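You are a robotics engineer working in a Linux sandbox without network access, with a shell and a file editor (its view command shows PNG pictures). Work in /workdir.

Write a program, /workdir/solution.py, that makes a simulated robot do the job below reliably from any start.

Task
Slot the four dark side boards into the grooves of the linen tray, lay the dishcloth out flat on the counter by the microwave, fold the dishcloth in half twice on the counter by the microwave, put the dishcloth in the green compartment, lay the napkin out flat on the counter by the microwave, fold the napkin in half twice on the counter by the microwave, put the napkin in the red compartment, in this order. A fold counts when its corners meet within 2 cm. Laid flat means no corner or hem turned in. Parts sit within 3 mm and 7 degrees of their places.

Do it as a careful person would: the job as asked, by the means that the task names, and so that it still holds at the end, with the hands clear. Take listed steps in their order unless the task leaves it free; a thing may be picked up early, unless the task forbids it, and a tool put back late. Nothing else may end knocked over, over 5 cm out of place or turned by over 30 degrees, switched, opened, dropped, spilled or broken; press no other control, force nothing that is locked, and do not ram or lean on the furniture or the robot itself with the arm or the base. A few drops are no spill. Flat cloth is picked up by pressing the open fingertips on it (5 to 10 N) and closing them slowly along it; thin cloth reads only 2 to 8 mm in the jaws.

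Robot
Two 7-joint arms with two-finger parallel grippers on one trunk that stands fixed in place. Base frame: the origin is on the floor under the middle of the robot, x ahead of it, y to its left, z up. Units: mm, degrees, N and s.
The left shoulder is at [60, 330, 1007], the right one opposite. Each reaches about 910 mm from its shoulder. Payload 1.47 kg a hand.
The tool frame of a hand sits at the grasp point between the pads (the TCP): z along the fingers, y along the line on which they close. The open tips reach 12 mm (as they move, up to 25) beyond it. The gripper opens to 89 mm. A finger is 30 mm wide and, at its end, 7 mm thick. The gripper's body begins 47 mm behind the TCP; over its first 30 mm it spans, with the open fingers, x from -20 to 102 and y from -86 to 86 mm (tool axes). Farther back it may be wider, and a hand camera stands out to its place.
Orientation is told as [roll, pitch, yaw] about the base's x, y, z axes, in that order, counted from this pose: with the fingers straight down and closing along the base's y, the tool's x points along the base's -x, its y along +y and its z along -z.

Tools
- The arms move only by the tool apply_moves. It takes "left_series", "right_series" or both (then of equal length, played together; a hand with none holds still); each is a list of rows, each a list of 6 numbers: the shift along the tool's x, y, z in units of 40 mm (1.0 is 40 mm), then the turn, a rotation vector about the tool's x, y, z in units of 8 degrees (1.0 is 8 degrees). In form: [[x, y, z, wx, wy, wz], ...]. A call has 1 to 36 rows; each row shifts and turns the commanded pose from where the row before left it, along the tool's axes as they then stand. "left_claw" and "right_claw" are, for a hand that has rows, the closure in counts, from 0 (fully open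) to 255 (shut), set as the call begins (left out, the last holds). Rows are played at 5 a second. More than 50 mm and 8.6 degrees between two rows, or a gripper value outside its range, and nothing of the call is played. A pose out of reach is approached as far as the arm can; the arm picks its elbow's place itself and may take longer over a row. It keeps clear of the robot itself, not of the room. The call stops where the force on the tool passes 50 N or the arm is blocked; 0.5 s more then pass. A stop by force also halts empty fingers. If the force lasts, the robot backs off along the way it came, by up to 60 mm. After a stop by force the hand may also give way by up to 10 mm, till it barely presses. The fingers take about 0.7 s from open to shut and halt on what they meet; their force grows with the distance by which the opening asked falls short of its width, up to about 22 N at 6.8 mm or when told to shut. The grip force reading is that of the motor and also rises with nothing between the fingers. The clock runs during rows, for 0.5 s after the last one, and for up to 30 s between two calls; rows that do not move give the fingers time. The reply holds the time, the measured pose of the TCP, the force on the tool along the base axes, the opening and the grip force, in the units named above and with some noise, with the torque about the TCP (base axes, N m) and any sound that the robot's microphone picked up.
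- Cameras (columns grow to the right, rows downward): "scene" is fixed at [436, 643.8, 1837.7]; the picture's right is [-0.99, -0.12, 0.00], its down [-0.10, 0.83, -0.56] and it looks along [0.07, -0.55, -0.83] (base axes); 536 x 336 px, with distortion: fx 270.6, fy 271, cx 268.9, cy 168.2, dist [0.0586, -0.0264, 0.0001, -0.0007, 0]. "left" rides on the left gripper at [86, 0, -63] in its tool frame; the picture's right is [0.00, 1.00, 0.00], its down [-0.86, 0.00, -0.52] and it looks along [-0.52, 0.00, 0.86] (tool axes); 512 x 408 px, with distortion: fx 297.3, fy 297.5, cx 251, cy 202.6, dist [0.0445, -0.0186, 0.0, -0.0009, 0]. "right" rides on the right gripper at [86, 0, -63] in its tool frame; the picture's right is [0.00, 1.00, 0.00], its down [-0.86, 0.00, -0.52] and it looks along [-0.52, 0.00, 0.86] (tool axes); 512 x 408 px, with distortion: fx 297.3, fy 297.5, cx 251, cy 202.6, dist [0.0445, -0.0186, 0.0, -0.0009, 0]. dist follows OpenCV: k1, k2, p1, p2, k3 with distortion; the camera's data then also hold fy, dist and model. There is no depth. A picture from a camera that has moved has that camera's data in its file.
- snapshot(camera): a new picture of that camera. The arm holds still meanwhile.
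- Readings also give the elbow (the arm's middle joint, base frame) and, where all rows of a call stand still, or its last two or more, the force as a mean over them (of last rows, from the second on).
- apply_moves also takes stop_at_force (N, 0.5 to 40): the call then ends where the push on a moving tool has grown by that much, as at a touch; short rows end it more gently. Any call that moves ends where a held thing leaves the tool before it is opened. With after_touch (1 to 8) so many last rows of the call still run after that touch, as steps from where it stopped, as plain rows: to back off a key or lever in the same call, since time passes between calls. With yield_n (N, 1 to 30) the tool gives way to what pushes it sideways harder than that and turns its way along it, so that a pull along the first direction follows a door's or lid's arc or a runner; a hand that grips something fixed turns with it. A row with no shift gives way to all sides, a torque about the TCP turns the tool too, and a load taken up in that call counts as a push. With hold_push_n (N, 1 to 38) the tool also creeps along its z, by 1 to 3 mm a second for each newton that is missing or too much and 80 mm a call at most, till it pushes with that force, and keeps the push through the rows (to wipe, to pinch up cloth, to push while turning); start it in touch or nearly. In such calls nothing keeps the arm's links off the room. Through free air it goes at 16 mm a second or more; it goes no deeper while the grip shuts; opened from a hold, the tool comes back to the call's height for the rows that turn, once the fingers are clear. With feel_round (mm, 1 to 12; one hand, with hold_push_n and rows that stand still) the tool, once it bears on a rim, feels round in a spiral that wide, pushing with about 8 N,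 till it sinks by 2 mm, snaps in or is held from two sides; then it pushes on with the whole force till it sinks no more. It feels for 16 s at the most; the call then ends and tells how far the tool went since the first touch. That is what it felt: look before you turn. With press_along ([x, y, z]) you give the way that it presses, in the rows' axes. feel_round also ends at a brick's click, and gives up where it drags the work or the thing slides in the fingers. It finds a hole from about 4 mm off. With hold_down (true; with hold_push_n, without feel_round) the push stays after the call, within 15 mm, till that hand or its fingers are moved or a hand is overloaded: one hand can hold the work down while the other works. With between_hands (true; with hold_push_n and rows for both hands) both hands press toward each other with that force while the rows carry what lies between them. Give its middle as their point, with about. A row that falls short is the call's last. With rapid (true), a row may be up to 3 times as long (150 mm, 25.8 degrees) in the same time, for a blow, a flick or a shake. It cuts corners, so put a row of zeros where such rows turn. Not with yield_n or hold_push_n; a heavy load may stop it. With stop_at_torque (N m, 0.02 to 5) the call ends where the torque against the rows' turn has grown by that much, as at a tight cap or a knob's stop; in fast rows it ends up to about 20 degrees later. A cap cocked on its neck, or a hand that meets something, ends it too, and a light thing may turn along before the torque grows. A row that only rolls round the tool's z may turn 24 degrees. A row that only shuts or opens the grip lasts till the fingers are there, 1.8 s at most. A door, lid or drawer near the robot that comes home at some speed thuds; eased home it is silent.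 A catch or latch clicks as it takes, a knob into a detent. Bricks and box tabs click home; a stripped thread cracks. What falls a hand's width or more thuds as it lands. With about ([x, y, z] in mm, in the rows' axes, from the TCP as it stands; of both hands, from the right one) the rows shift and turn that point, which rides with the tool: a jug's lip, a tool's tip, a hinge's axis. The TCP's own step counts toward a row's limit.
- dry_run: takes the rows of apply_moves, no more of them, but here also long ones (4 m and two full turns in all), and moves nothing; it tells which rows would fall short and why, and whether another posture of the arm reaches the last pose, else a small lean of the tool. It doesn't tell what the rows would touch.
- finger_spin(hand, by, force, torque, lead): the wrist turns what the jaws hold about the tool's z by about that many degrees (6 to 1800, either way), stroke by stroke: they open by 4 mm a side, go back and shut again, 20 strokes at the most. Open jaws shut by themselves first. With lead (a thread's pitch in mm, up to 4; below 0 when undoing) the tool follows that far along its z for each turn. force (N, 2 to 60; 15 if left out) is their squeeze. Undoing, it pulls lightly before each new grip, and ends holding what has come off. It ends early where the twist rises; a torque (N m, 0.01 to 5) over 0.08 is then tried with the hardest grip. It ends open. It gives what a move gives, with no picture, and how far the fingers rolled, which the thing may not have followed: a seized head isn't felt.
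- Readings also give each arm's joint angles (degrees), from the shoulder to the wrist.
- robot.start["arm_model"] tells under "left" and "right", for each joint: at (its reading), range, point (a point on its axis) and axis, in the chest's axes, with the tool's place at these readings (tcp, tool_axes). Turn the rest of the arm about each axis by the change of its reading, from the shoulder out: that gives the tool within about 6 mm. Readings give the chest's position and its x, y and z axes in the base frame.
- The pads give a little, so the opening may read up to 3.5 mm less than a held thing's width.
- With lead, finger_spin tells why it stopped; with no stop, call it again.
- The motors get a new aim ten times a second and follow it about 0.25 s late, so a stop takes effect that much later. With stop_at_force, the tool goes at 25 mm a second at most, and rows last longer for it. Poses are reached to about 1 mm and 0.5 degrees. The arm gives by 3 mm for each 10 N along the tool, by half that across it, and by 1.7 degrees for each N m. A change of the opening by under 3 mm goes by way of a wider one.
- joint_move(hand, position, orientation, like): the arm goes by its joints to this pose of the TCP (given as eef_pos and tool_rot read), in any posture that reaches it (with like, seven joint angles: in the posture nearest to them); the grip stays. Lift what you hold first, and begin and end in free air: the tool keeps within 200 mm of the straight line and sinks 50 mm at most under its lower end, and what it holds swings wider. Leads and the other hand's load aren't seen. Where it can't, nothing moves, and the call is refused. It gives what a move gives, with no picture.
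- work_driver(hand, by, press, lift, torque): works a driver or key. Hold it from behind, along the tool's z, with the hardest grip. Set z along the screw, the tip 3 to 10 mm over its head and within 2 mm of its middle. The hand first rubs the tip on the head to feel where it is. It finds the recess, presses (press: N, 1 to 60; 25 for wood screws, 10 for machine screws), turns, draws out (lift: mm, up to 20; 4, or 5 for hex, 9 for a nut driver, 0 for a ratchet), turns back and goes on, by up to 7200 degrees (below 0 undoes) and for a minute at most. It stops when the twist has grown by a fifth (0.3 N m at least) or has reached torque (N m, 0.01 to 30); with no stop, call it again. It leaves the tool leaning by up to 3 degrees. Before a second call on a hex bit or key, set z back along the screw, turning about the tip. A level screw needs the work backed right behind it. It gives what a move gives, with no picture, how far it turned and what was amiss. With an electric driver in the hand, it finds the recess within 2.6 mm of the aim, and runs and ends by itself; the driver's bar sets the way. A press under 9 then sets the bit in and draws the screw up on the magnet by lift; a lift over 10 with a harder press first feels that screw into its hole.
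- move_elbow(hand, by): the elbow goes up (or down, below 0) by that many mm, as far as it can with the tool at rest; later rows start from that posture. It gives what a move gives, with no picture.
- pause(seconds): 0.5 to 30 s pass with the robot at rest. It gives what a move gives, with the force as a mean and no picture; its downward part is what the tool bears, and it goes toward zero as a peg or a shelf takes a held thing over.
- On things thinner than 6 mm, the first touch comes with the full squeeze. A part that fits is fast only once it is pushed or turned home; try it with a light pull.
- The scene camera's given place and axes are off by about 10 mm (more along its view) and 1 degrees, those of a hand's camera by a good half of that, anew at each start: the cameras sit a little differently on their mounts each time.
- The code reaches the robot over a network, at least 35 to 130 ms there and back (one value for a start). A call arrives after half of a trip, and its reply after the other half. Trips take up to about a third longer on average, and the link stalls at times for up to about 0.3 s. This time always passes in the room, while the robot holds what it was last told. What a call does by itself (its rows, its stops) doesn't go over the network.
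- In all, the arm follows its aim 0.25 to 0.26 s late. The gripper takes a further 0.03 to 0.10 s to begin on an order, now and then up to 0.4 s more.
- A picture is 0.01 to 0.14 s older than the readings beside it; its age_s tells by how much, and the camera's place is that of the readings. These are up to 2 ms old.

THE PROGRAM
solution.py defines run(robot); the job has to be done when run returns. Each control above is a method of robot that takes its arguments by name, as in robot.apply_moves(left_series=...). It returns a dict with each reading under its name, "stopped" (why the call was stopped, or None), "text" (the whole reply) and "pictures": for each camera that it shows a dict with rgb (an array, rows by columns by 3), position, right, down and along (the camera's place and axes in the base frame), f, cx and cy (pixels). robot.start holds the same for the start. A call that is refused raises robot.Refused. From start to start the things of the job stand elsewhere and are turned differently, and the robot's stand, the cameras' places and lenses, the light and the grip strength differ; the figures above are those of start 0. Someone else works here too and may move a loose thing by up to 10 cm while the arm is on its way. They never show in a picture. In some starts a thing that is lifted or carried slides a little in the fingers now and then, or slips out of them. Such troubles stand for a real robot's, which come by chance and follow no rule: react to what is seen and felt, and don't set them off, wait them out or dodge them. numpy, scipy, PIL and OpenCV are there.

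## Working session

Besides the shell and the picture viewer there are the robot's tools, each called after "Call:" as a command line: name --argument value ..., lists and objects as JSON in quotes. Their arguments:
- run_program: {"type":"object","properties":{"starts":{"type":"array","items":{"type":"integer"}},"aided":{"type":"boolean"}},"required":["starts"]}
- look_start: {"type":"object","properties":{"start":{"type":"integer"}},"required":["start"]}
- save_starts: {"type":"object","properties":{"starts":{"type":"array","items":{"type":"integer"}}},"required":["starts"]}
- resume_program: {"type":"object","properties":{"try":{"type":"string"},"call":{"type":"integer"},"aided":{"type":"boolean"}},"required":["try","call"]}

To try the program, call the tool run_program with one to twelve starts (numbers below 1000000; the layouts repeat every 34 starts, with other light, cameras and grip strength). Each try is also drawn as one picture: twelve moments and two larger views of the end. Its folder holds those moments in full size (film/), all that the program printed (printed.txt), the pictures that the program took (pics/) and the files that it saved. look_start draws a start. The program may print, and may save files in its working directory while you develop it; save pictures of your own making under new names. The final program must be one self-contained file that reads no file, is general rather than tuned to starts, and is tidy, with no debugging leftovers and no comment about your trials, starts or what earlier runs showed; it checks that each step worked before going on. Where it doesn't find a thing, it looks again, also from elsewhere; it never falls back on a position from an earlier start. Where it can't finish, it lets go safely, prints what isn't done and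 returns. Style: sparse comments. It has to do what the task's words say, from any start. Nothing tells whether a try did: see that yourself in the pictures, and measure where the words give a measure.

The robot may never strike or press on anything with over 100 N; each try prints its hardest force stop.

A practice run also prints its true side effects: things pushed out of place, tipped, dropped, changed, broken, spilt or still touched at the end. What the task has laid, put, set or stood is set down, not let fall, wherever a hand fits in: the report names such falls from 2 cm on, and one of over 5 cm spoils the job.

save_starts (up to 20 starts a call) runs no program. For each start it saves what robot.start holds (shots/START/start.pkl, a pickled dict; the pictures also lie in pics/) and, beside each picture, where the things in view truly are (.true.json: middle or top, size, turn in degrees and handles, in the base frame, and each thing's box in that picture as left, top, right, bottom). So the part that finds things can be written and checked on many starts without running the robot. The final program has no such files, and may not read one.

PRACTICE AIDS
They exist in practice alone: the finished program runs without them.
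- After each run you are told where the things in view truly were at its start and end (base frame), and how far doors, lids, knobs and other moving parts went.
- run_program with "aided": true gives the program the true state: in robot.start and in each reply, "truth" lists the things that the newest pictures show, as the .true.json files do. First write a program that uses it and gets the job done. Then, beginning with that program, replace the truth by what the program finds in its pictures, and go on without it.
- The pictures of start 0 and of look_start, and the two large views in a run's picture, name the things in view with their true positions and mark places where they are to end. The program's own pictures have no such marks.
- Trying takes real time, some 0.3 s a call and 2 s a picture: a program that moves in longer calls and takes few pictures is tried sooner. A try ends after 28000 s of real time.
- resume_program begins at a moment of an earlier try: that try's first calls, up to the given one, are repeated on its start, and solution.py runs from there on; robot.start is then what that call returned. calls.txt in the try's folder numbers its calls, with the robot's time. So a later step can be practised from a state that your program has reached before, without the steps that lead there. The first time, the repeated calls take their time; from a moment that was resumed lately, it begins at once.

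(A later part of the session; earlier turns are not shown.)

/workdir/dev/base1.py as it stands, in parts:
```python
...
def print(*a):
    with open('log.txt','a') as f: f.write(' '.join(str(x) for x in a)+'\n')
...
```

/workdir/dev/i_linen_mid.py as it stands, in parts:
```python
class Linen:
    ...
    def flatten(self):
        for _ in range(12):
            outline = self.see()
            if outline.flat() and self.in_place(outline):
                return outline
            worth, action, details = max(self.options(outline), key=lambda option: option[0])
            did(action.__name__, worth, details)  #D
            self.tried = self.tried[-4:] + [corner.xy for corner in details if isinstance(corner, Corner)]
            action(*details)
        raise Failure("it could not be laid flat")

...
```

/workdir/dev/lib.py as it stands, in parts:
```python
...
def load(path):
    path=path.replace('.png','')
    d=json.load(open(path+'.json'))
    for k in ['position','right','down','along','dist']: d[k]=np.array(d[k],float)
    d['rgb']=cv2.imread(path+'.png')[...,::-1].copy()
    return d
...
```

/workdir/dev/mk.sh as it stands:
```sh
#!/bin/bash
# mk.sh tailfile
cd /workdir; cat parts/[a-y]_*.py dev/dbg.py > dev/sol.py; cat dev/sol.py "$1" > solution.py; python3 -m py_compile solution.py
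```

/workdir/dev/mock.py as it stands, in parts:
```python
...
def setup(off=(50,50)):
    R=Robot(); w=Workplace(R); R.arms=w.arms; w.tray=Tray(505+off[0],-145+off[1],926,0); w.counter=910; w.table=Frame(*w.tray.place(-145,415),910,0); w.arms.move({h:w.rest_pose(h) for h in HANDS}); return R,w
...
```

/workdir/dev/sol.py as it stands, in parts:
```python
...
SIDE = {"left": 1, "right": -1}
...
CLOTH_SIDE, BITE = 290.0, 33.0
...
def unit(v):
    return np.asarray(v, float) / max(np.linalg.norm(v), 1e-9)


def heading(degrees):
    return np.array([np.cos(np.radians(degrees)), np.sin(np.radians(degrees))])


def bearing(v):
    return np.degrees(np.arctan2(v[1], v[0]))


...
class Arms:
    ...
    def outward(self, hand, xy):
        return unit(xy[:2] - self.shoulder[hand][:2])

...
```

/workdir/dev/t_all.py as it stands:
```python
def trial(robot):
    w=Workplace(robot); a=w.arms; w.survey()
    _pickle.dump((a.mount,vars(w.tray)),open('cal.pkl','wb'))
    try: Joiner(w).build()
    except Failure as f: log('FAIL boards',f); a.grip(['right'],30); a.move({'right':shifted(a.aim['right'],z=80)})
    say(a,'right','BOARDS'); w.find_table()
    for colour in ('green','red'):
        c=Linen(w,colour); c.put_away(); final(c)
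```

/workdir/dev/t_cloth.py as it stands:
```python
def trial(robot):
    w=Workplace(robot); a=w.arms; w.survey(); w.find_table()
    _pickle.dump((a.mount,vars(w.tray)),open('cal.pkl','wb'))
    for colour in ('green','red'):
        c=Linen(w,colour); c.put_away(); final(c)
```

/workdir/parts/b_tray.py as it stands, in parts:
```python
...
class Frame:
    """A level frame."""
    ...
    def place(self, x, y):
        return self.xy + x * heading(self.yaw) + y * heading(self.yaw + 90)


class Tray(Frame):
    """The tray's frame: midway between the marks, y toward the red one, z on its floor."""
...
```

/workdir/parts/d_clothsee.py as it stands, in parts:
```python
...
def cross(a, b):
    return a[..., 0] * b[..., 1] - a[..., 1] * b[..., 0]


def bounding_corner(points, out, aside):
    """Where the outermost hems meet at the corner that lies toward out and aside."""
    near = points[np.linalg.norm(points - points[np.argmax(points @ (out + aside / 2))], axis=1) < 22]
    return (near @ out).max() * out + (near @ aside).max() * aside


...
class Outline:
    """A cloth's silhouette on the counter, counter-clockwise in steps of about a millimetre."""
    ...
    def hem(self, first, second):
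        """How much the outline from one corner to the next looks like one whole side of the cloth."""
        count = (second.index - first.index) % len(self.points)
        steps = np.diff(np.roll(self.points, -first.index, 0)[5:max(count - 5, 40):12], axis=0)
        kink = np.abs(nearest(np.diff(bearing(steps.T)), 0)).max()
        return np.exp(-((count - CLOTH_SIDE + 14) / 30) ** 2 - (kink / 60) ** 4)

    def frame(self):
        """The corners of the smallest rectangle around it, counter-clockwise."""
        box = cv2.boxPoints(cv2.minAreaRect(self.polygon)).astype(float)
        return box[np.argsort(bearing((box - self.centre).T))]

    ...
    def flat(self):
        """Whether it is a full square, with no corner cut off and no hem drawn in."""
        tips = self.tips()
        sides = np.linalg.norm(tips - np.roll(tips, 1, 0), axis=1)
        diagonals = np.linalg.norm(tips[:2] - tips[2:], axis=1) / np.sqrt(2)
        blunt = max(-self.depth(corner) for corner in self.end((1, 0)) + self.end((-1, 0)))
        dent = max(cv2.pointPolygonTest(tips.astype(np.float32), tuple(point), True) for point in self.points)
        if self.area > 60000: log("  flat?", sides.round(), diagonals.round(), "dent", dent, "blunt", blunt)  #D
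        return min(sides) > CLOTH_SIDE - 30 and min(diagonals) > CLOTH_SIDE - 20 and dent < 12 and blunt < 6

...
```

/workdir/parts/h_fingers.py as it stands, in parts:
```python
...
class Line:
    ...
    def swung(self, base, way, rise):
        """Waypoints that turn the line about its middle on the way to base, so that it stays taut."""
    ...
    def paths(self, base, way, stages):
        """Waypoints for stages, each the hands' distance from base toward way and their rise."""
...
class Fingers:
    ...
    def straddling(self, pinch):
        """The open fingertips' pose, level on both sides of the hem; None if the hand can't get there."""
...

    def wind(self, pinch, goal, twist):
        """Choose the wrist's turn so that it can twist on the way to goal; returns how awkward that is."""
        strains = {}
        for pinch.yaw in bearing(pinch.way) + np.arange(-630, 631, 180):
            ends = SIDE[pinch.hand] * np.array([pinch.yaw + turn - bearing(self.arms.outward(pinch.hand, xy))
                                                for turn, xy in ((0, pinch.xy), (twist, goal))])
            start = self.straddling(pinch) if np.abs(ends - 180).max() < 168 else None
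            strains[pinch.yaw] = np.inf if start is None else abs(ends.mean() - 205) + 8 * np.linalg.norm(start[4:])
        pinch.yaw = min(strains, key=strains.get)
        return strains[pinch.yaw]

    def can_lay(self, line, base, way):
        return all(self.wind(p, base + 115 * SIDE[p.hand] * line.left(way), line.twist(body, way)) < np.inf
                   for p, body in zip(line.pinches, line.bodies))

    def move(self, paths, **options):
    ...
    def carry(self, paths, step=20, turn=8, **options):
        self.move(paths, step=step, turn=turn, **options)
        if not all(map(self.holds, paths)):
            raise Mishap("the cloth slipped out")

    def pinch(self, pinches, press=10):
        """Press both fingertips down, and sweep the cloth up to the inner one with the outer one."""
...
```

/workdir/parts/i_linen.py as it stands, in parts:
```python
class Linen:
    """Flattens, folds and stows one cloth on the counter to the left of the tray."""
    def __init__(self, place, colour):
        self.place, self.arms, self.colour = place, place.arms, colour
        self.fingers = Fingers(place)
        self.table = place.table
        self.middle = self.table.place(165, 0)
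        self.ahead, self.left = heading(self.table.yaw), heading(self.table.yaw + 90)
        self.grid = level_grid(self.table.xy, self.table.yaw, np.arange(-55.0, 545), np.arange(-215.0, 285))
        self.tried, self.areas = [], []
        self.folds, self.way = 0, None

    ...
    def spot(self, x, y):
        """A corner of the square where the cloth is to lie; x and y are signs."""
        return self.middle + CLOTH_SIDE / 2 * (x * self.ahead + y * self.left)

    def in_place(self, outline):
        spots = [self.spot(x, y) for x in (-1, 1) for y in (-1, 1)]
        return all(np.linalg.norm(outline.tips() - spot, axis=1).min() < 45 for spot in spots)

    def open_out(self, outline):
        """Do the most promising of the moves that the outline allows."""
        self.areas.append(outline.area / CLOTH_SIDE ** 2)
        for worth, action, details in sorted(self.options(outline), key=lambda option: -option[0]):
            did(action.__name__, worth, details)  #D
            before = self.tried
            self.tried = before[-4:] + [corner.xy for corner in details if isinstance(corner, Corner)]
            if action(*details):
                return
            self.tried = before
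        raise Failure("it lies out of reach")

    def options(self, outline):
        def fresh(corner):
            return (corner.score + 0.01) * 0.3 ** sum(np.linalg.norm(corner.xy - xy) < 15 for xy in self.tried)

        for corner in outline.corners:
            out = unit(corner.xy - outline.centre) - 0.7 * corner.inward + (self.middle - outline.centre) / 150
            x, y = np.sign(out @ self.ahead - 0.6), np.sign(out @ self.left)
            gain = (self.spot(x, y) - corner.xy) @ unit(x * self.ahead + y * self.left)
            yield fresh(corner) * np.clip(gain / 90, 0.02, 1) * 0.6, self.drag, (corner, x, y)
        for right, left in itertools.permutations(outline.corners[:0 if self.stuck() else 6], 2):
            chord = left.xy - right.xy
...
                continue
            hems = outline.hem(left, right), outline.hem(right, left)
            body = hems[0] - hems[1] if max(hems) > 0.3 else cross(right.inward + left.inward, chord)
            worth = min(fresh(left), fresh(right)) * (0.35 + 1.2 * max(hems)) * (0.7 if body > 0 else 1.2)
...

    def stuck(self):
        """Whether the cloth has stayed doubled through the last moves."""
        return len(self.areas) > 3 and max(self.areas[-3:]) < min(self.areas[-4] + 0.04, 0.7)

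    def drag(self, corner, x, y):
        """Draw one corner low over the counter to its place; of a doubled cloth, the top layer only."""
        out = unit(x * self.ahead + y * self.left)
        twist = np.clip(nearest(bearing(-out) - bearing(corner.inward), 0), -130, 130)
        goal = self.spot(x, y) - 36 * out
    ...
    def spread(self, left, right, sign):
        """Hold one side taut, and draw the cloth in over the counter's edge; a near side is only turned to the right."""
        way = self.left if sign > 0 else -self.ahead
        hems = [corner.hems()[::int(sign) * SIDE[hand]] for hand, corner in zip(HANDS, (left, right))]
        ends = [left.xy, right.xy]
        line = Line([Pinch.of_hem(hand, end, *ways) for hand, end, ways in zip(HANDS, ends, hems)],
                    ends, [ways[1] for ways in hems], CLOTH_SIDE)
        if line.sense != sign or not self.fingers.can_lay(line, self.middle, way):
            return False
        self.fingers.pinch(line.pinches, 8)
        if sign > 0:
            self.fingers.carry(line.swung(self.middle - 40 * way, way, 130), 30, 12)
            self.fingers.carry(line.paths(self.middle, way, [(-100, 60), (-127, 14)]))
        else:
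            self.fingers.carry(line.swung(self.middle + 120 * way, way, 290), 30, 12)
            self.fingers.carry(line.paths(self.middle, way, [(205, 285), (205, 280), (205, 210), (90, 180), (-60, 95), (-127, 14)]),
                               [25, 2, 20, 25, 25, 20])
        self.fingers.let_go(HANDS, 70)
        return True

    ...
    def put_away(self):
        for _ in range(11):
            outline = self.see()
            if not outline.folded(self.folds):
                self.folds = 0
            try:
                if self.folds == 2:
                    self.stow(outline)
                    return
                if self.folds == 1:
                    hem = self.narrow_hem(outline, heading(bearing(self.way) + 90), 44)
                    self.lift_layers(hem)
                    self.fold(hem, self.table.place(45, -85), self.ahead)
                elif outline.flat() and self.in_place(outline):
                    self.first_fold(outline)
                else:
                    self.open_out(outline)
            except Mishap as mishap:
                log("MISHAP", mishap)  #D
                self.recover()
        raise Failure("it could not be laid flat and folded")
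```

View /workdir/dev/v.png

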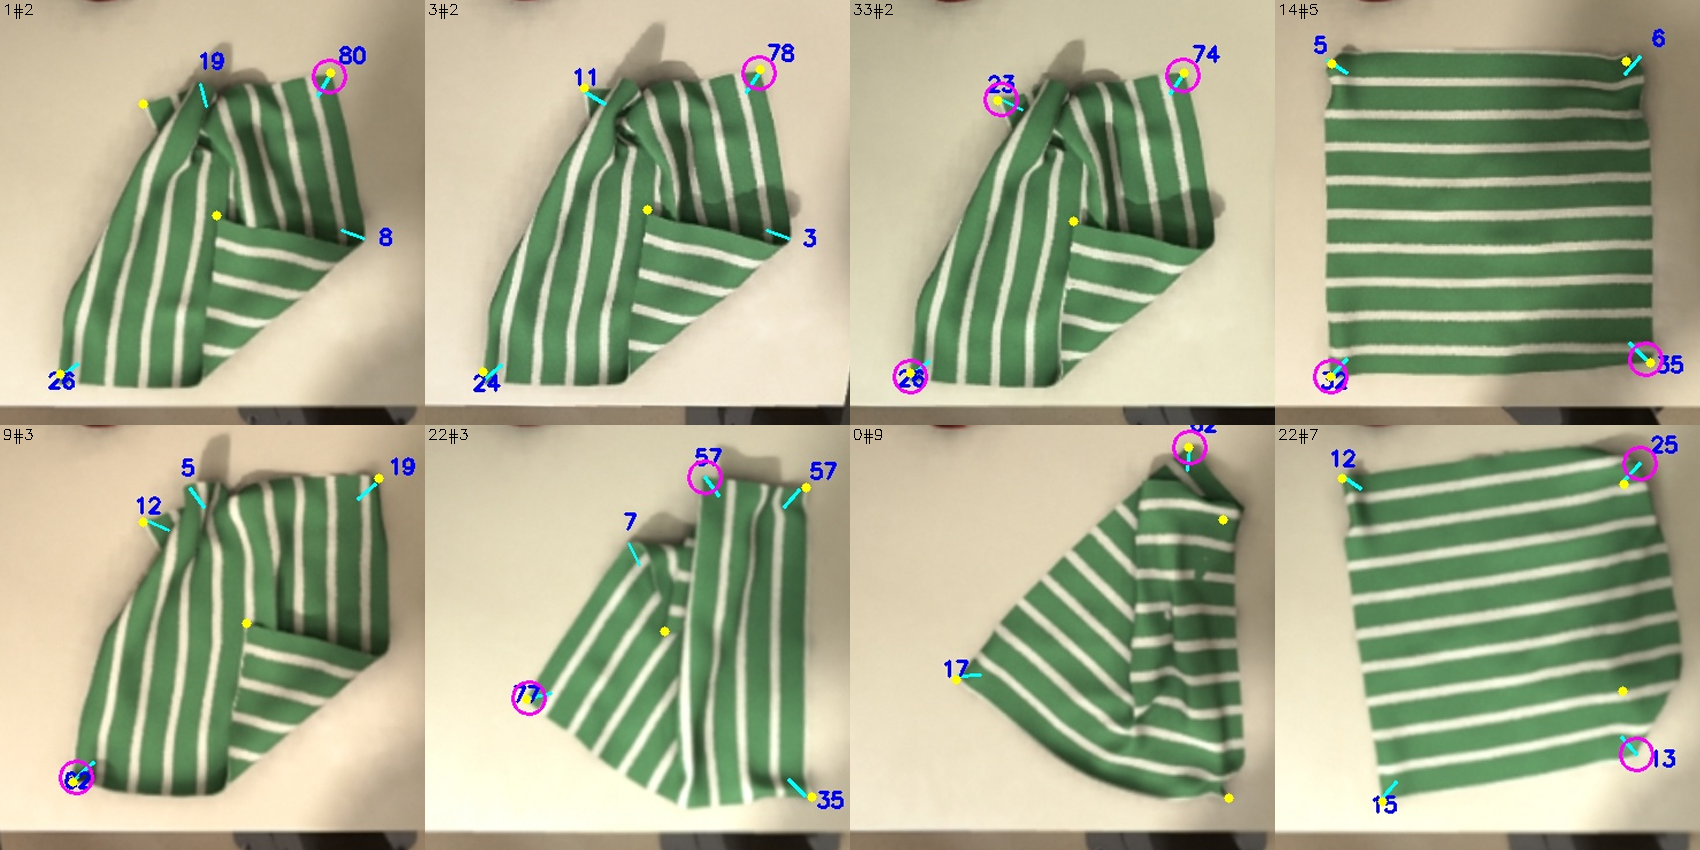

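```bash
cd /workdir && cat > dev/ed.py <<'E'
def sub(f,a,b):
    f='/workdir/'+f; s=open(f).read(); assert a in s,(f,a); open(f,'w').write(s.replace(a,b,1))
def between(f,a,b,new):
    f='/workdir/'+f; s=open(f).read(); i=s.index(a); j=s.index(b,i+1) if b else len(s); open(f,'w').write(s[:i]+new+s[j:])
E
python3 - <<'E'
import sys; sys.path.insert(0,'dev'); from ed import *
sub('parts/d_clothsee.py',"min(sides) > CLOTH_SIDE - 30 and min(diagonals) > CLOTH_SIDE - 20 and dent < 12 and blunt < 6","min(sides) > CLOTH_SIDE - 42 and min(diagonals) > CLOTH_SIDE - 28 and dent < 17 and blunt < 9")
between('parts/h_fingers.py','    def wind(','    def can_lay','''    def wind(self, pinch, goal, twist):
        """Choose the wrist's turn so that it can twist on the way to goal; returns how awkward that is."""
        strains, square = {}, bearing(pinch.way)
        for skew, turns in itertools.product((0, 20, -20), np.arange(-630, 631, 180)):
            pinch.way, pinch.yaw = heading(square + skew), square + skew + turns
            ends = SIDE[pinch.hand] * np.array([pinch.yaw + turn - bearing(self.arms.outward(pinch.hand, xy))
                                                for turn, xy in ((0, pinch.xy), (twist, goal))])
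            start = self.straddling(pinch) if np.abs(ends - 180).max() < 168 else None
            strains[skew, turns] = (np.inf if start is None else
                                    abs(ends.mean() - 205) + 8 * np.linalg.norm(start[4:]) + 7 * abs(skew))
        skew, turns = min(strains, key=strains.get)
        pinch.way, pinch.yaw = heading(square + skew), square + skew + turns
        return strains[skew, turns]

''')
f='parts/i_linen.py'
between(f,'    def options(','    def stuck','''    def options(self, outline):
        def fresh(corner):
            return (corner.score + 0.05) * 0.3 ** sum(np.linalg.norm(corner.xy - xy) < 15 for xy in self.tried)

        if self.turned:
            pair = [outline.corner_at(self.spot(x, -1), x * self.ahead, -self.left) for x in (1, -1)]
            if all(pair):
                yield 9, self.spread, (*pair, -1)
        for corner in outline.corners:
            out = unit(corner.xy - outline.centre) - 0.7 * corner.inward + (self.middle - outline.centre) / 150
            x, y = np.sign(out @ self.ahead - 0.6), np.sign(out @ self.left)
            gain = (self.spot(x, y) - corner.xy) @ unit(x * self.ahead + y * self.left)
            hidden = 1.5 - min(*corner.runs, 70) / 70
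            yield 0.6 * fresh(corner) * np.clip((gain * hidden - 20) / 60, 0, 1), self.drag, (corner, x, y)
            yield 0.02 * fresh(corner), self.drag, (corner, -y, x)
        for right, left in itertools.permutations(outline.corners[:7], 2):
            chord = left.xy - right.xy
            if not (175 < np.linalg.norm(chord) < CLOTH_SIDE + 10 and -12 < bearing(chord) - self.table.yaw < 165):
                continue
            hems = outline.hem(left, right), outline.hem(right, left)
            body = hems[0] - hems[1] if max(hems) > 0.3 else cross(right.inward + left.inward, chord)
            exposed = np.clip(min(left.runs + right.runs) / 40, 0.3, 1)
            worth = min(fresh(left), fresh(right)) * exposed * (0.35 + 1.2 * max(hems)) * (0.7 if body > 0 else 1.2)
            yield worth, self.spread, (left, right, np.sign(body))

''')
sub(f,"self.folds, self.way = 0, None","self.folds, self.way, self.turned = 0, None, False")
sub(f,'''        for worth, action, details in sorted(self.options(outline), key=lambda option: -option[0]):
''','''        options = sorted(self.options(outline), key=lambda option: -option[0])
        self.turned = False
        for worth, action, details in options:
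''')
sub(f,'''            self.fingers.carry(line.swung(self.middle - 40 * way, way, 130), 30, 12)
            self.fingers.carry(line.paths(self.middle, way, [(-100, 60), (-127, 14)]))
''','''            self.fingers.carry(line.swung(self.middle - 20 * way - 50 * self.ahead, way, 260), 30, 12)
            self.fingers.carry(line.paths(self.middle, way, [(-50, 120), (-127, 14)]), 25)
            self.turned = True
''')
sub(f,"range(11)","range(12)")
sub('parts/d_clothsee.py','''    def frame(self):''','''    def corner_at(self, xy, out, aside):
        """The corner that was laid at xy with its hems square to out and aside; None if it doesn't show."""
        corner = min(self.corners, key=lambda corner: np.linalg.norm(self.points[corner.index] - xy))
        near = self.points[np.linalg.norm(self.points - self.points[corner.index], axis=1) < 22]
        if np.linalg.norm(self.points[corner.index] - xy) > 30:
            return None
        corner.xy, corner.inward = bounding_corner(near, out, aside), -unit(out + aside)
        return corner

    def frame(self):''')
E
cat > dev/pol.py <<'E'
# pol.py run starts tiles : what the policy would do now
import sys; sys.path.insert(0,'/workdir/dev')
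from mock import *
for s in sys.argv[2].split(','):
  for f in sorted(glob.glob(f'/workdir/runs/{sys.argv[1]}_start{s}/k*.pkl')):
    k=pickle.load(open(f,'rb'))
    if k['kind']!='see' or str(k['tile']) not in sys.argv[3].split(','): continue
    R,w=setup(); t=k['tray']; w.table=Frame(*t['xy'],910,t['yaw']); w.tray=Tray(*w.table.place(145,-415),926,t['yaw']); c=Linen(w,k['colour']); o=Outline(k['extra'],True)
    if o.flat(): print(f'{s}#{k["tile"]} flat',c.in_place(o)); continue
    tc=np.array(k['truth']['own_corners'])[:,:2]
    def name(d):
        e=np.linalg.norm(tc-d.xy,axis=1); return '%d(%d)'%(e.argmin(),e.min())
    for worth,act,det in sorted(c.options(o),key=lambda x:-x[0]):
        if act(*det): print(f'{s}#{k["tile"]}',act.__name__,'%.2f'%worth,[name(d) if hasattr(d,'xy') else int(d) for d in det]); break
E
dev/mk.sh dev/t_all.py; python3 dev/mock.py | cut -c1-90; python3 dev/pol.py 036 0,1,3,5,9,14,22,33 1,2,3,4 | paste - - - -
```

```text
(0, 0)
  spread [[162.0, 557.0], [-122.0, 557.0]] 1.0 True [ 633.  140. 1060.  -90.   16.   13.]
  spread [[-122.0, 557.0], [-122.0, 273.0]] 1.0 True [ 633.  140. 1060.  -90.   16.   13.]
  spread [[162.0, 273.0], [-122.0, 273.0]] -1.0 True [ 646.  153. 1061. -180.   20.   17.]
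  spread [[162.0, 557.0], [162.0, 273.0]] -1.0 True [ 646.  153. 1061. -180.   20.   17.]
(50, 50)
  spread [[162.0, 557.0], [-122.0, 557.0]] 1.0 False 
  spread [[-122.0, 557.0], [-122.0, 273.0]] 1.0 True [ 678.  186. 1060.  -90.   28.   23.]
  spread [[162.0, 273.0], [-122.0, 273.0]] -1.0 True [ 692.  199. 1061. -180.   31.   26.]
  spread [[162.0, 557.0], [162.0, 273.0]] -1.0 True [ 692.  199. 1062. -160.   31.   26.]
(0, 100)
  spread [[162.0, 557.0], [-122.0, 557.0]] 1.0 False 
  spread [[-122.0, 557.0], [-122.0, 273.0]] 1.0 True [ 629.  235. 1061.  -90.   25.   25.]
  spread [[162.0, 273.0], [-122.0, 273.0]] -1.0 True [ 643.  249. 1060. -180.   28.   28.]
  spread [[162.0, 557.0], [162.0, 273.0]] -1.0 True [ 643.  249. 1062. -160.   28.   28.]
(-50, -50)
  spread [[162.0, 557.0], [-122.0, 557.0]] 1.0 True [ 587.   93. 1058.  -90.    6.    5.]
  spread [[-122.0, 557.0], [-122.0, 273.0]] 1.0 True [ 587.   93. 1058.  -90.    6.    5.]
  spread [[162.0, 273.0], [-122.0, 273.0]] -1.0 True [ 601.  107. 1059. -180.    9.    8.]
  spread [[162.0, 557.0], [162.0, 273.0]] -1.0 True [ 601.  107. 1059. -180.    9.    8.]
(-50, 50)
  spread [[162.0, 557.0], [-122.0, 557.0]] 1.0 True [ 583.  189. 1060.  -90.   15.   15.]
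  spread [[-122.0, 557.0], [-122.0, 273.0]] 1.0 True [ 583.  189. 1060.  -90.   15.   15.]
  spread [[162.0, 273.0], [-122.0, 273.0]] -1.0 True [ 597.  203. 1061. -180.   18.   18.]
  spread [[162.0, 557.0], [162.0, 273.0]] -1.0 True [ 597.  203. 1061. -180.   18.   18.]
0#1 drag 0.51 ['3(4)', -1, 1]	0#2 spread 0.44 ['0(4)', '3(3)', 1]	0#3 drag 0.30 ['1(4)', -1, 1]	0#4 flat True
1#1 drag 0.47 ['3(3)', -1, 1]	1#2 drag 0.15 ['0(52)', 1, 1]	1#3 spread 0.22 ['3(5)', '0(3)', -1]	1#4 spread 0.24 ['0(6)', '1(1)', -1]
3#1 drag 0.50 ['3(3)', -1, 1]	3#2 drag 0.10 ['0(4)', 1, 1]	3#3 drag 0.03 ['0(24)', 1, 1]	3#4 drag 0.03 ['0(25)', 1, 1]
5#1 drag 0.51 ['3(3)', -1, 1]	5#2 spread 0.17 ['0(4)', '1(4)', -1]	5#3 spread 0.43 ['1(3)', '3(89)', -1]	5#4 spread 0.40 ['3(3)', '0(4)', -1]
9#1 drag 0.35 ['3(3)', -1, 1]	9#2 drag 0.23 ['0(4)', 1, 1]	9#3 drag 0.12 ['3(4)', -1, 1]	9#4 drag 0.07 ['1(3)', 1, -1]
14#1 drag 0.51 ['3(3)', -1, 1]	14#2 drag 0.13 ['0(3)', 1, 1]	14#3 spread 0.44 ['3(3)', '0(3)', -1]	14#4 spread 0.07 ['2(3)', '1(4)', 1]
22#1 drag 0.46 ['3(3)', -1, 1]	22#2 spread 0.27 ['0(3)', '3(4)', 1]	22#3 spread 0.98 ['1(1)', '3(88)', -1]	22#4 drag 0.41 ['3(5)', -1, -1]
33#1 drag 0.49 ['3(2)', -1, 1]	33#2 drag 0.17 ['0(3)', 1, 1]	33#3 drag 0.22 ['0(3)', 1, 1]	33#4 spread 0.21 ['0(4)', '1(1)', -1]
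```

```bash
cd /workdir && dev/mk.sh dev/t_cloth.py
```

```text
(no output)
```

Call:
run_program --starts '[0,1,3,5,14,22,33,9]' --aided true

```text
start 0: the program ran to its end; ended at 221 s after 142 calls; force stops 0; side effects: none; picture: runs/037_start0/film.png
truly, at the start (base frame, mm): side board middle [509.0, -393.0, 942.0], turned -4.0 degrees; side board middle [506.0, -427.0, 942.0], turned -4.0 degrees; side board middle [504.0, -461.0, 942.0], turned -4.0 degrees; side board middle [501.0, -495.0, 942.0], turned -4.0 degrees; dishcloth middle [631.0, 150.0, 929.0], its own corners [[591.0, 243.0, 929.0], [699.0, 179.0, 911.0], [693.0, 146.0, 920.0], [516.0, 171.0, 911.0]], 26% lying open; counter by the microwave top [630.0, 250.0, 910.0], turned -90.0 degrees; green compartment top [502.0, -242.0, 926.0], turned -90.0 degrees; napkin middle [775.0, 393.0, 933.0], its own corners [[786.0, 369.0, 911.0], [751.0, 288.0, 913.0], [796.0, 324.0, 911.0], [776.0, 477.0, 911.0]], 20% lying open; red compartment top [502.0, -48.0, 926.0], turned -90.0 degrees; linen tray middle [505.0, -145.0, 933.0], turned -90.0 degrees; slotted rack middle [505.0, -444.0, 918.0], turned -94.0 degrees
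truly, at the end (base frame, mm): side board middle [509.0, -393.0, 942.0], turned -4.0 degrees; side board middle [506.0, -427.0, 942.0], turned -4.0 degrees; side board middle [504.0, -461.0, 942.0], turned -4.0 degrees; side board middle [501.0, -495.0, 942.0], turned -4.0 degrees; dishcloth middle [542.0, 213.0, 913.0], its own corners [[641.0, 333.0, 913.0], [384.0, 214.0, 924.0], [390.0, 234.0, 914.0], [660.0, 314.0, 912.0]], 52% lying open; counter by the microwave top [630.0, 250.0, 910.0], turned -90.0 degrees; green compartment top [502.0, -242.0, 926.0], turned -90.0 degrees; napkin middle [775.0, 393.0, 933.0], its own corners [[786.0, 369.0, 911.0], [751.0, 288.0, 913.0], [796.0, 324.0, 911.0], [776.0, 477.0, 911.0]], 20% lying open; red compartment top [502.0, -48.0, 926.0], turned -90.0 degrees; slotted rack middle [505.0, -444.0, 918.0], turned -94.0 degrees; cheddar strip middle [457.0, -572.0, 920.0], turned -2.0 degrees; linen tray middle [505.0, -145.0, 933.0], turned -90.0 degrees; cheddar strip middle [553.0, -572.0, 920.0], turned 2.0 degrees; bread slice middle [712.0, -269.0, 928.0]; ham strip middle [457.0, -644.0, 921.0], turned -2.0 degrees; ham strip middle [553.0, -644.0, 921.0], turned 2.0 degrees
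truly, parts that move: left cabinet drawer slides from 0 (shut) to 475 (open) mm: 0 at the start, 0 to 0 on the way, 0 at the end; microwave power dial turns from 0 (shut) to 180 (open) degrees: 180 at the start, 180 to 180 on the way, 180 at the end; microwave timer dial turns from 0 (shut) to 300 (open) degrees: 0 at the start, 0 to 0 on the way, 0 at the end; microwave door turns from 0 (shut) to 100 (open) degrees: 0 at the start, 0 to 0 on the way, 0 at the end

start 1: the program ran to its end; ended at 646 s after 369 calls; force stops 0; side effects: none; picture: runs/037_start1/film.png
truly, at the start (base frame, mm): side board middle [502.0, -380.0, 942.0], turned -3.0 degrees; side board middle [500.0, -414.0, 942.0], turned -3.0 degrees; side board middle [498.0, -448.0, 942.0], turned -3.0 degrees; side board middle [496.0, -482.0, 942.0], turned -3.0 degrees; dishcloth middle [631.0, 150.0, 929.0], its own corners [[591.0, 243.0, 929.0], [698.0, 179.0, 911.0], [693.0, 146.0, 920.0], [516.0, 171.0, 911.0]], 26% lying open; counter by the microwave top [630.0, 250.0, 910.0], turned -90.0 degrees; green compartment top [502.0, -242.0, 926.0], turned -90.0 degrees; napkin middle [775.0, 393.0, 933.0], its own corners [[786.0, 369.0, 911.0], [751.0, 288.0, 913.0], [796.0, 324.0, 911.0], [776.0, 477.0, 911.0]], 20% lying open; red compartment top [502.0, -48.0, 926.0], turned -90.0 degrees; linen tray middle [505.0, -145.0, 933.0], turned -90.0 degrees; slotted rack middle [499.0, -431.0, 918.0], turned -93.0 degrees
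truly, at the end (base frame, mm): side board middle [517.0, -389.0, 942.0], turned -4.0 degrees; side board middle [514.0, -423.0, 942.0], turned -4.0 degrees; side board middle [512.0, -457.0, 942.0], turned -4.0 degrees; side board middle [510.0, -491.0, 942.0], turned -4.0 degrees; dishcloth middle [500.0, -237.0, 932.0], its own corners [[428.0, -163.0, 927.0], [442.0, -195.0, 931.0], [454.0, -172.0, 936.0], [510.0, -171.0, 944.0]], 27% lying open; counter by the microwave top [630.0, 250.0, 910.0], turned -90.0 degrees; green compartment top [502.0, -242.0, 926.0], turned -90.0 degrees; napkin middle [531.0, 258.0, 912.0], its own corners [[397.0, 108.0, 911.0], [657.0, 132.0, 918.0], [672.0, 398.0, 915.0], [381.0, 398.0, 911.0]], 96% lying open; red compartment top [502.0, -48.0, 926.0], turned -90.0 degrees; microwave power dial middle [890.0, 66.0, 1105.0], turned to 180.0 degrees (shut 0.0, open 180.0); microwave timer dial middle [890.0, 66.0, 1008.0], turned to 0.0 degrees (shut 0.0, open 300.0); microwave door middle [918.0, 296.0, 1052.0], turned to 0.0 degrees (shut 0.0, open 100.0); left cabinet drawer middle [592.0, 205.0, 778.0], slid to 0.0 (shut 0.0, open 475.0); bread slice middle [710.0, -113.0, 928.0]; ham slice middle [821.0, -111.0, 923.0]; linen tray middle [505.0, -145.0, 933.0], turned -90.0 degrees
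truly, parts that move: left cabinet drawer slides from 0 (shut) to 475 (open) mm: 0 at the start, 0 to 0 on the way, 0 at the end; microwave power dial turns from 0 (shut) to 180 (open) degrees: 180 at the start, 180 to 180 on the way, 180 at the end; middle cabinet drawer slides from 0 (shut) to 475 (open) mm: 0 at the start, 0 to 0 on the way, 0 at the end; microwave timer dial turns from 0 (shut) to 300 (open) degrees: 0 at the start, 0 to 0 on the way, 0 at the end; microwave door turns from 0 (shut) to 100 (open) degrees: 0 at the start, 0 to 0 on the way, 0 at the end

start 3: the program ran to its end; ended at 247 s after 148 calls; force stops 0; side effects: none; picture: runs/037_start3/film.png
truly, at the start (base frame, mm): side board middle [530.0, -336.0, 942.0], turned 5.0 degrees; side board middle [533.0, -370.0, 942.0], turned 5.0 degrees; side board middle [536.0, -404.0, 942.0], turned 5.0 degrees; side board middle [539.0, -438.0, 942.0], turned 5.0 degrees; dishcloth middle [681.0, 200.0, 929.0], its own corners [[641.0, 293.0, 929.0], [749.0, 229.0, 911.0], [743.0, 196.0, 920.0], [566.0, 221.0, 911.0]], 26% lying open; counter by the microwave top [680.0, 300.0, 910.0], turned -90.0 degrees; green compartment top [552.0, -192.0, 926.0], turned -90.0 degrees; napkin middle [825.0, 443.0, 933.0], its own corners [[836.0, 419.0, 911.0], [801.0, 338.0, 913.0], [846.0, 374.0, 911.0], [826.0, 527.0, 911.0]], 20% lying open; red compartment top [552.0, 2.0, 926.0], turned -90.0 degrees; linen tray middle [555.0, -95.0, 933.0], turned -90.0 degrees; slotted rack middle [535.0, -387.0, 918.0], turned -85.0 degrees
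truly, at the end (base frame, mm): side board middle [530.0, -336.0, 942.0], turned 5.0 degrees; side board middle [533.0, -370.0, 942.0], turned 5.0 degrees; side board middle [536.0, -404.0, 942.0], turned 5.0 degrees; side board middle [539.0, -438.0, 942.0], turned 5.0 degrees; dishcloth middle [590.0, 260.0, 913.0], its own corners [[694.0, 379.0, 911.0], [430.0, 271.0, 914.0], [438.0, 268.0, 915.0], [704.0, 359.0, 912.0]], 52% lying open; counter by the microwave top [680.0, 300.0, 910.0], turned -90.0 degrees; green compartment top [552.0, -192.0, 926.0], turned -90.0 degrees; napkin middle [825.0, 443.0, 933.0], its own corners [[836.0, 419.0, 911.0], [801.0, 338.0, 913.0], [846.0, 374.0, 911.0], [826.0, 527.0, 911.0]], 20% lying open; red compartment top [552.0, 2.0, 926.0], turned -90.0 degrees; slotted rack middle [535.0, -387.0, 918.0], turned -85.0 degrees; cheddar strip middle [507.0, -522.0, 920.0], turned -2.0 degrees; cheddar strip middle [603.0, -522.0, 920.0], turned 2.0 degrees; ham strip middle [507.0, -594.0, 921.0], turned -2.0 degrees; ham strip middle [603.0, -594.0, 921.0], turned 2.0 degrees; linen tray middle [555.0, -95.0, 933.0], turned -90.0 degrees; filling tray middle [555.0, -630.0, 914.0], turned -90.0 degrees
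truly, parts that move: microwave power dial turns from 0 (shut) to 180 (open) degrees: 180 at the start, 180 to 180 on the way, 180 at the end; microwave timer dial turns from 0 (shut) to 300 (open) degrees: 0 at the start, 0 to 0 on the way, 0 at the end; microwave door turns from 0 (shut) to 100 (open) degrees: 0 at the start, 0 to 0 on the way, 0 at the end

start 5: the program ran to its end; ended at 246 s after 153 calls; force stops 0; side effects: none; picture: runs/037_start5/film.png
truly, at the start (base frame, mm): side board middle [451.0, -331.0, 942.0], turned 4.0 degrees; side board middle [454.0, -365.0, 942.0], turned 4.0 degrees; side board middle [456.0, -399.0, 942.0], turned 4.0 degrees; side board middle [458.0, -432.0, 942.0], turned 4.0 degrees; dishcloth middle [581.0, 200.0, 929.0], its own corners [[541.0, 293.0, 929.0], [648.0, 229.0, 911.0], [643.0, 196.0, 920.0], [466.0, 221.0, 911.0]], 26% lying open; counter by the microwave top [580.0, 300.0, 910.0], turned -90.0 degrees; green compartment top [452.0, -192.0, 926.0], turned -90.0 degrees; napkin middle [725.0, 443.0, 933.0], its own corners [[736.0, 419.0, 911.0], [701.0, 338.0, 913.0], [746.0, 374.0, 911.0], [726.0, 527.0, 911.0]], 20% lying open; red compartment top [452.0, 2.0, 926.0], turned -90.0 degrees; linen tray middle [455.0, -95.0, 933.0], turned -90.0 degrees; slotted rack middle [455.0, -382.0, 918.0], turned -86.0 degrees; bread slice middle [662.0, -219.0, 928.0]; bread slice middle [660.0, -63.0, 928.0]
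truly, at the end (base frame, mm): side board middle [451.0, -331.0, 942.0], turned 4.0 degrees; side board middle [454.0, -365.0, 942.0], turned 4.0 degrees; side board middle [456.0, -399.0, 942.0], turned 4.0 degrees; side board middle [458.0, -432.0, 942.0], turned 4.0 degrees; dishcloth middle [492.0, 268.0, 913.0], its own corners [[605.0, 378.0, 924.0], [339.0, 287.0, 922.0], [332.0, 260.0, 913.0], [590.0, 382.0, 915.0]], 52% lying open; counter by the microwave top [580.0, 300.0, 910.0], turned -90.0 degrees; green compartment top [452.0, -192.0, 926.0], turned -90.0 degrees; napkin middle [725.0, 443.0, 933.0], its own corners [[736.0, 419.0, 911.0], [701.0, 338.0, 913.0], [746.0, 374.0, 911.0], [726.0, 527.0, 911.0]], 20% lying open; red compartment top [452.0, 2.0, 926.0], turned -90.0 degrees; slotted rack middle [455.0, -382.0, 918.0], turned -86.0 degrees; cheddar strip middle [503.0, -522.0, 920.0], turned 2.0 degrees; cheddar strip middle [407.0, -522.0, 920.0], turned -2.0 degrees; bread slice middle [662.0, -219.0, 928.0]; ham strip middle [503.0, -594.0, 921.0], turned 2.0 degrees; ham strip middle [407.0, -594.0, 921.0], turned -2.0 degrees; high heat spatula middle [750.0, -405.0, 926.0], turned 177.0 degrees
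truly, parts that move: left cabinet drawer slides from 0 (shut) to 475 (open) mm: 0 at the start, 0 to 0 on the way, 0 at the end; microwave door turns from 0 (shut) to 100 (open) degrees: 0 at the start, 0 to 0 on the way, 0 at the end; microwave timer dial turns from 0 (shut) to 300 (open) degrees: 0 at the start, 0 to 0 on the way, 0 at the end; microwave power dial turns from 0 (shut) to 180 (open) degrees: 180 at the start, 180 to 180 on the way, 180 at the end

start 14: the program ran to its end; ended at 269 s after 180 calls; force stops 0; side effects: none; picture: runs/037_start14/film.png
truly, at the start (base frame, mm): side board middle [454.0, -439.0, 942.0], turned 5.0 degrees; side board middle [457.0, -473.0, 942.0], turned 5.0 degrees; side board middle [460.0, -507.0, 942.0], turned 5.0 degrees; side board middle [463.0, -540.0, 942.0], turned 5.0 degrees; dishcloth middle [581.0, 100.0, 929.0], its own corners [[541.0, 193.0, 929.0], [648.0, 129.0, 911.0], [643.0, 96.0, 920.0], [466.0, 121.0, 911.0]], 26% lying open; counter by the microwave top [580.0, 200.0, 910.0], turned -90.0 degrees; green compartment top [452.0, -292.0, 926.0], turned -90.0 degrees; napkin middle [725.0, 343.0, 933.0], its own corners [[736.0, 319.0, 911.0], [701.0, 238.0, 913.0], [746.0, 274.0, 911.0], [726.0, 427.0, 911.0]], 20% lying open; red compartment top [452.0, -98.0, 926.0], turned -90.0 degrees; linen tray middle [455.0, -195.0, 933.0], turned -90.0 degrees; slotted rack middle [458.0, -490.0, 918.0], turned -85.0 degrees; bread slice middle [660.0, -163.0, 928.0]; bread slice middle [662.0, -319.0, 928.0]
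truly, at the end (base frame, mm): side board middle [454.0, -439.0, 942.0], turned 5.0 degrees; side board middle [457.0, -473.0, 942.0], turned 5.0 degrees; side board middle [460.0, -507.0, 942.0], turned 5.0 degrees; side board middle [463.0, -540.0, 942.0], turned 5.0 degrees; dishcloth middle [493.0, 161.0, 913.0], its own corners [[598.0, 270.0, 911.0], [352.0, 164.0, 917.0], [336.0, 172.0, 915.0], [604.0, 270.0, 911.0]], 50% lying open; counter by the microwave top [580.0, 200.0, 910.0], turned -90.0 degrees; green compartment top [452.0, -292.0, 926.0], turned -90.0 degrees; napkin middle [725.0, 343.0, 933.0], its own corners [[736.0, 319.0, 911.0], [701.0, 238.0, 913.0], [746.0, 274.0, 911.0], [726.0, 427.0, 911.0]], 20% lying open; red compartment top [452.0, -98.0, 926.0], turned -90.0 degrees; slotted rack middle [458.0, -490.0, 918.0], turned -85.0 degrees; linen tray middle [455.0, -195.0, 933.0], turned -90.0 degrees; bread slice middle [662.0, -319.0, 928.0]; cheddar strip middle [503.0, -622.0, 920.0], turned 2.0 degrees; cheddar strip middle [407.0, -622.0, 920.0], turned -2.0 degrees; bread slice middle [660.0, -163.0, 928.0]; plastic board middle [720.0, -240.0, 915.0], turned -90.0 degrees
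truly, parts that move: microwave power dial turns from 0 (shut) to 180 (open) degrees: 180 at the start, 180 to 180 on the way, 180 at the end; microwave door turns from 0 (shut) to 100 (open) degrees: 0 at the start, 0 to 0 on the way, 0 at the end; middle cabinet drawer slides from 0 (shut) to 475 (open) mm: 0 at the start, 0 to 0 on the way, 0 at the end; left cabinet drawer slides from 0 (shut) to 475 (open) mm: 0 at the start, 0 to 0 on the way, 0 at the end; microwave timer dial turns from 0 (shut) to 300 (open) degrees: 0 at the start, 0 to 0 on the way, 0 at the end

start 22: the program ran to its end; ended at 462 s after 286 calls; force stops 0; side effects: none; picture: runs/037_start22/film.png
truly, at the start (base frame, mm): side board middle [503.0, -395.0, 942.0], turned -1.0 degrees; side board middle [502.0, -429.0, 942.0], turned -1.0 degrees; side board middle [501.0, -463.0, 942.0], turned -1.0 degrees; side board middle [500.0, -497.0, 942.0], turned -1.0 degrees; dishcloth middle [631.0, 150.0, 929.0], its own corners [[591.0, 243.0, 929.0], [699.0, 179.0, 911.0], [693.0, 146.0, 920.0], [516.0, 171.0, 911.0]], 26% lying open; counter by the microwave top [630.0, 250.0, 910.0], turned -90.0 degrees; green compartment top [502.0, -242.0, 926.0], turned -90.0 degrees; napkin middle [775.0, 393.0, 933.0], its own corners [[786.0, 369.0, 911.0], [751.0, 288.0, 913.0], [796.0, 324.0, 911.0], [776.0, 477.0, 911.0]], 20% lying open; red compartment top [502.0, -48.0, 926.0], turned -90.0 degrees; linen tray middle [505.0, -145.0, 933.0], turned -90.0 degrees; slotted rack middle [501.0, -446.0, 918.0], turned -91.0 degrees; bread slice middle [712.0, -269.0, 928.0]; cheddar strip middle [457.0, -572.0, 920.0], turned -2.0 degrees; bread slice middle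 [710.0, -113.0, 928.0]; cheddar strip middle [553.0, -572.0, 920.0], turned 2.0 degrees; middle cabinet drawer middle [592.0, -365.0, 778.0], slid to 0.0 (shut 0.0, open 475.0)
truly, at the end (base frame, mm): side board middle [503.0, -395.0, 942.0], turned -1.0 degrees; side board middle [502.0, -429.0, 942.0], turned -1.0 degrees; side board middle [501.0, -463.0, 942.0], turned -1.0 degrees; side board middle [500.0, -497.0, 942.0], turned -1.0 degrees; dishcloth middle [499.0, -239.0, 933.0], its own corners [[441.0, -162.0, 937.0], [428.0, -192.0, 941.0], [510.0, -178.0, 946.0], [436.0, -168.0, 935.0]], 25% lying open; counter by the microwave top [630.0, 250.0, 910.0], turned -90.0 degrees; green compartment top [502.0, -242.0, 926.0], turned -90.0 degrees; napkin middle [473.0, 164.0, 915.0], its own corners [[407.0, 232.0, 911.0], [410.0, 239.0, 911.0], [437.0, 221.0, 914.0], [415.0, 220.0, 918.0]], 26% lying open; red compartment top [502.0, -48.0, 926.0], turned -90.0 degrees; slotted rack middle [501.0, -446.0, 918.0], turned -91.0 degrees; cheddar strip middle [457.0, -572.0, 920.0], turned -2.0 degrees; linen tray middle [505.0, -145.0, 933.0], turned -90.0 degrees; cheddar strip middle [553.0, -572.0, 920.0], turned 2.0 degrees; bread slice middle [712.0, -269.0, 928.0]; ham strip middle [457.0, -644.0, 921.0], turned -2.0 degrees; ham strip middle [553.0, -644.0, 921.0], turned 2.0 degrees
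truly, parts that move: middle cabinet drawer slides from 0 (shut) to 475 (open) mm: 0 at the start, 0 to 0 on the way, 0 at the end; microwave power dial turns from 0 (shut) to 180 (open) degrees: 180 at the start, 180 to 180 on the way, 180 at the end; microwave timer dial turns from 0 (shut) to 300 (open) degrees: 0 at the start, 0 to 0 on the way, 0 at the end; microwave door turns from 0 (shut) to 100 (open) degrees: 0 at the start, 0 to 0 on the way, 0 at the end

start 33: the program ran to its end; ended at 228 s after 144 calls; force stops 0; side effects: none; picture: runs/037_start33/film.png
truly, at the start (base frame, mm): side board middle [516.0, -280.0, 942.0], turned 2.0 degrees; side board middle [517.0, -314.0, 942.0], turned 2.0 degrees; side board middle [518.0, -348.0, 942.0], turned 2.0 degrees; side board middle [520.0, -382.0, 942.0], turned 2.0 degrees; dishcloth middle [631.0, 250.0, 929.0], its own corners [[591.0, 343.0, 929.0], [698.0, 279.0, 911.0], [693.0, 246.0, 920.0], [516.0, 271.0, 911.0]], 26% lying open; counter by the microwave top [630.0, 350.0, 910.0], turned -90.0 degrees; green compartment top [502.0, -142.0, 926.0], turned -90.0 degrees; napkin middle [775.0, 493.0, 933.0], its own corners [[786.0, 469.0, 911.0], [751.0, 388.0, 913.0], [796.0, 424.0, 911.0], [776.0, 577.0, 911.0]], 20% lying open; red compartment top [502.0, 52.0, 926.0], turned -90.0 degrees; linen tray middle [505.0, -45.0, 933.0], turned -90.0 degrees
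truly, at the end (base frame, mm): side board middle [516.0, -280.0, 942.0], turned 2.0 degrees; side board middle [517.0, -314.0, 942.0], turned 2.0 degrees; side board middle [518.0, -348.0, 942.0], turned 2.0 degrees; side board middle [520.0, -382.0, 942.0], turned 2.0 degrees; dishcloth middle [537.0, 310.0, 912.0], its own corners [[642.0, 430.0, 911.0], [379.0, 321.0, 912.0], [384.0, 318.0, 913.0], [652.0, 410.0, 916.0]], 52% lying open; counter by the microwave top [630.0, 350.0, 910.0], turned -90.0 degrees; green compartment top [502.0, -142.0, 926.0], turned -90.0 degrees; napkin middle [775.0, 493.0, 933.0], its own corners [[786.0, 469.0, 911.0], [751.0, 388.0, 913.0], [796.0, 424.0, 911.0], [776.0, 577.0, 911.0]], 20% lying open; red compartment top [502.0, 52.0, 926.0], turned -90.0 degrees; slotted rack middle [518.0, -331.0, 918.0], turned -88.0 degrees; cheddar strip middle [457.0, -472.0, 920.0], turned -2.0 degrees; cheddar strip middle [553.0, -472.0, 920.0], turned 2.0 degrees; ham strip middle [457.0, -544.0, 921.0], turned -2.0 degrees; ham strip middle [553.0, -544.0, 921.0], turned 2.0 degrees; filling tray middle [505.0, -580.0, 914.0], turned -90.0 degrees; tomato slice middle [457.0, -616.0, 921.0], turned -2.0 degrees
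truly, parts that move: left cabinet drawer slides from 0 (shut) to 475 (open) mm: 0 at the start, 0 to 0 on the way, 0 at the end; microwave power dial turns from 0 (shut) to 180 (open) degrees: 180 at the start, 180 to 180 on the way, 180 at the end; microwave door turns from 0 (shut) to 100 (open) degrees: 0 at the start, 0 to 0 on the way, 0 at the end; microwave timer dial turns from 0 (shut) to 300 (open) degrees: 0 at the start, 0 to 0 on the way, 0 at the end

start 9: the program ran to its end; ended at 228 s after 143 calls; force stops 0; side effects: none; picture: runs/037_start9/film.png
truly, at the start (base frame, mm): side board middle [516.0, -386.0, 942.0], turned 3.0 degrees; side board middle [517.0, -420.0, 942.0], turned 3.0 degrees; side board middle [519.0, -454.0, 942.0], turned 3.0 degrees; side board middle [521.0, -488.0, 942.0], turned 3.0 degrees; dishcloth middle [631.0, 150.0, 929.0], its own corners [[591.0, 243.0, 929.0], [699.0, 179.0, 911.0], [693.0, 146.0, 920.0], [516.0, 171.0, 911.0]], 26% lying open; counter by the microwave top [630.0, 250.0, 910.0], turned -90.0 degrees; green compartment top [502.0, -242.0, 926.0], turned -90.0 degrees; napkin middle [775.0, 393.0, 933.0], its own corners [[786.0, 369.0, 911.0], [751.0, 288.0, 913.0], [796.0, 324.0, 911.0], [776.0, 477.0, 911.0]], 20% lying open; red compartment top [502.0, -48.0, 926.0], turned -90.0 degrees; linen tray middle [505.0, -145.0, 933.0], turned -90.0 degrees; slotted rack middle [518.0, -437.0, 918.0], turned -87.0 degrees; bread slice middle [710.0, -113.0, 928.0]
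truly, at the end (base frame, mm): side board middle [516.0, -386.0, 942.0], turned 3.0 degrees; side board middle [517.0, -420.0, 942.0], turned 3.0 degrees; side board middle [519.0, -454.0, 942.0], turned 3.0 degrees; side board middle [521.0, -488.0, 942.0], turned 3.0 degrees; dishcloth middle [540.0, 214.0, 913.0], its own corners [[637.0, 336.0, 911.0], [387.0, 212.0, 922.0], [388.0, 234.0, 911.0], [656.0, 315.0, 912.0]], 51% lying open; counter by the microwave top [630.0, 250.0, 910.0], turned -90.0 degrees; green compartment top [502.0, -242.0, 926.0], turned -90.0 degrees; napkin middle [775.0, 393.0, 933.0], its own corners [[786.0, 369.0, 911.0], [751.0, 288.0, 913.0], [796.0, 324.0, 911.0], [776.0, 477.0, 911.0]], 20% lying open; red compartment top [502.0, -48.0, 926.0], turned -90.0 degrees; slotted rack middle [518.0, -437.0, 918.0], turned -87.0 degrees; cheddar strip middle [457.0, -572.0, 920.0], turned -2.0 degrees; linen tray middle [505.0, -145.0, 933.0], turned -90.0 degrees; cheddar strip middle [553.0, -572.0, 920.0], turned 2.0 degrees; bread slice middle [712.0, -269.0, 928.0]; ham strip middle [457.0, -644.0, 921.0], turned -2.0 degrees; ham strip middle [553.0, -644.0, 921.0], turned 2.0 degrees
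truly, parts that move: left cabinet drawer slides from 0 (shut) to 475 (open) mm: 0 at the start, 0 to 0 on the way, 0 at the end; microwave power dial turns from 0 (shut) to 180 (open) degrees: 180 at the start, 180 to 180 on the way, 180 at the end; microwave timer dial turns from 0 (shut) to 300 (open) degrees: 0 at the start, 0 to 0 on the way, 0 at the end; microwave door turns from 0 (shut) to 100 (open) degrees: 0 at the start, 0 to 0 on the way, 0 at the end
```

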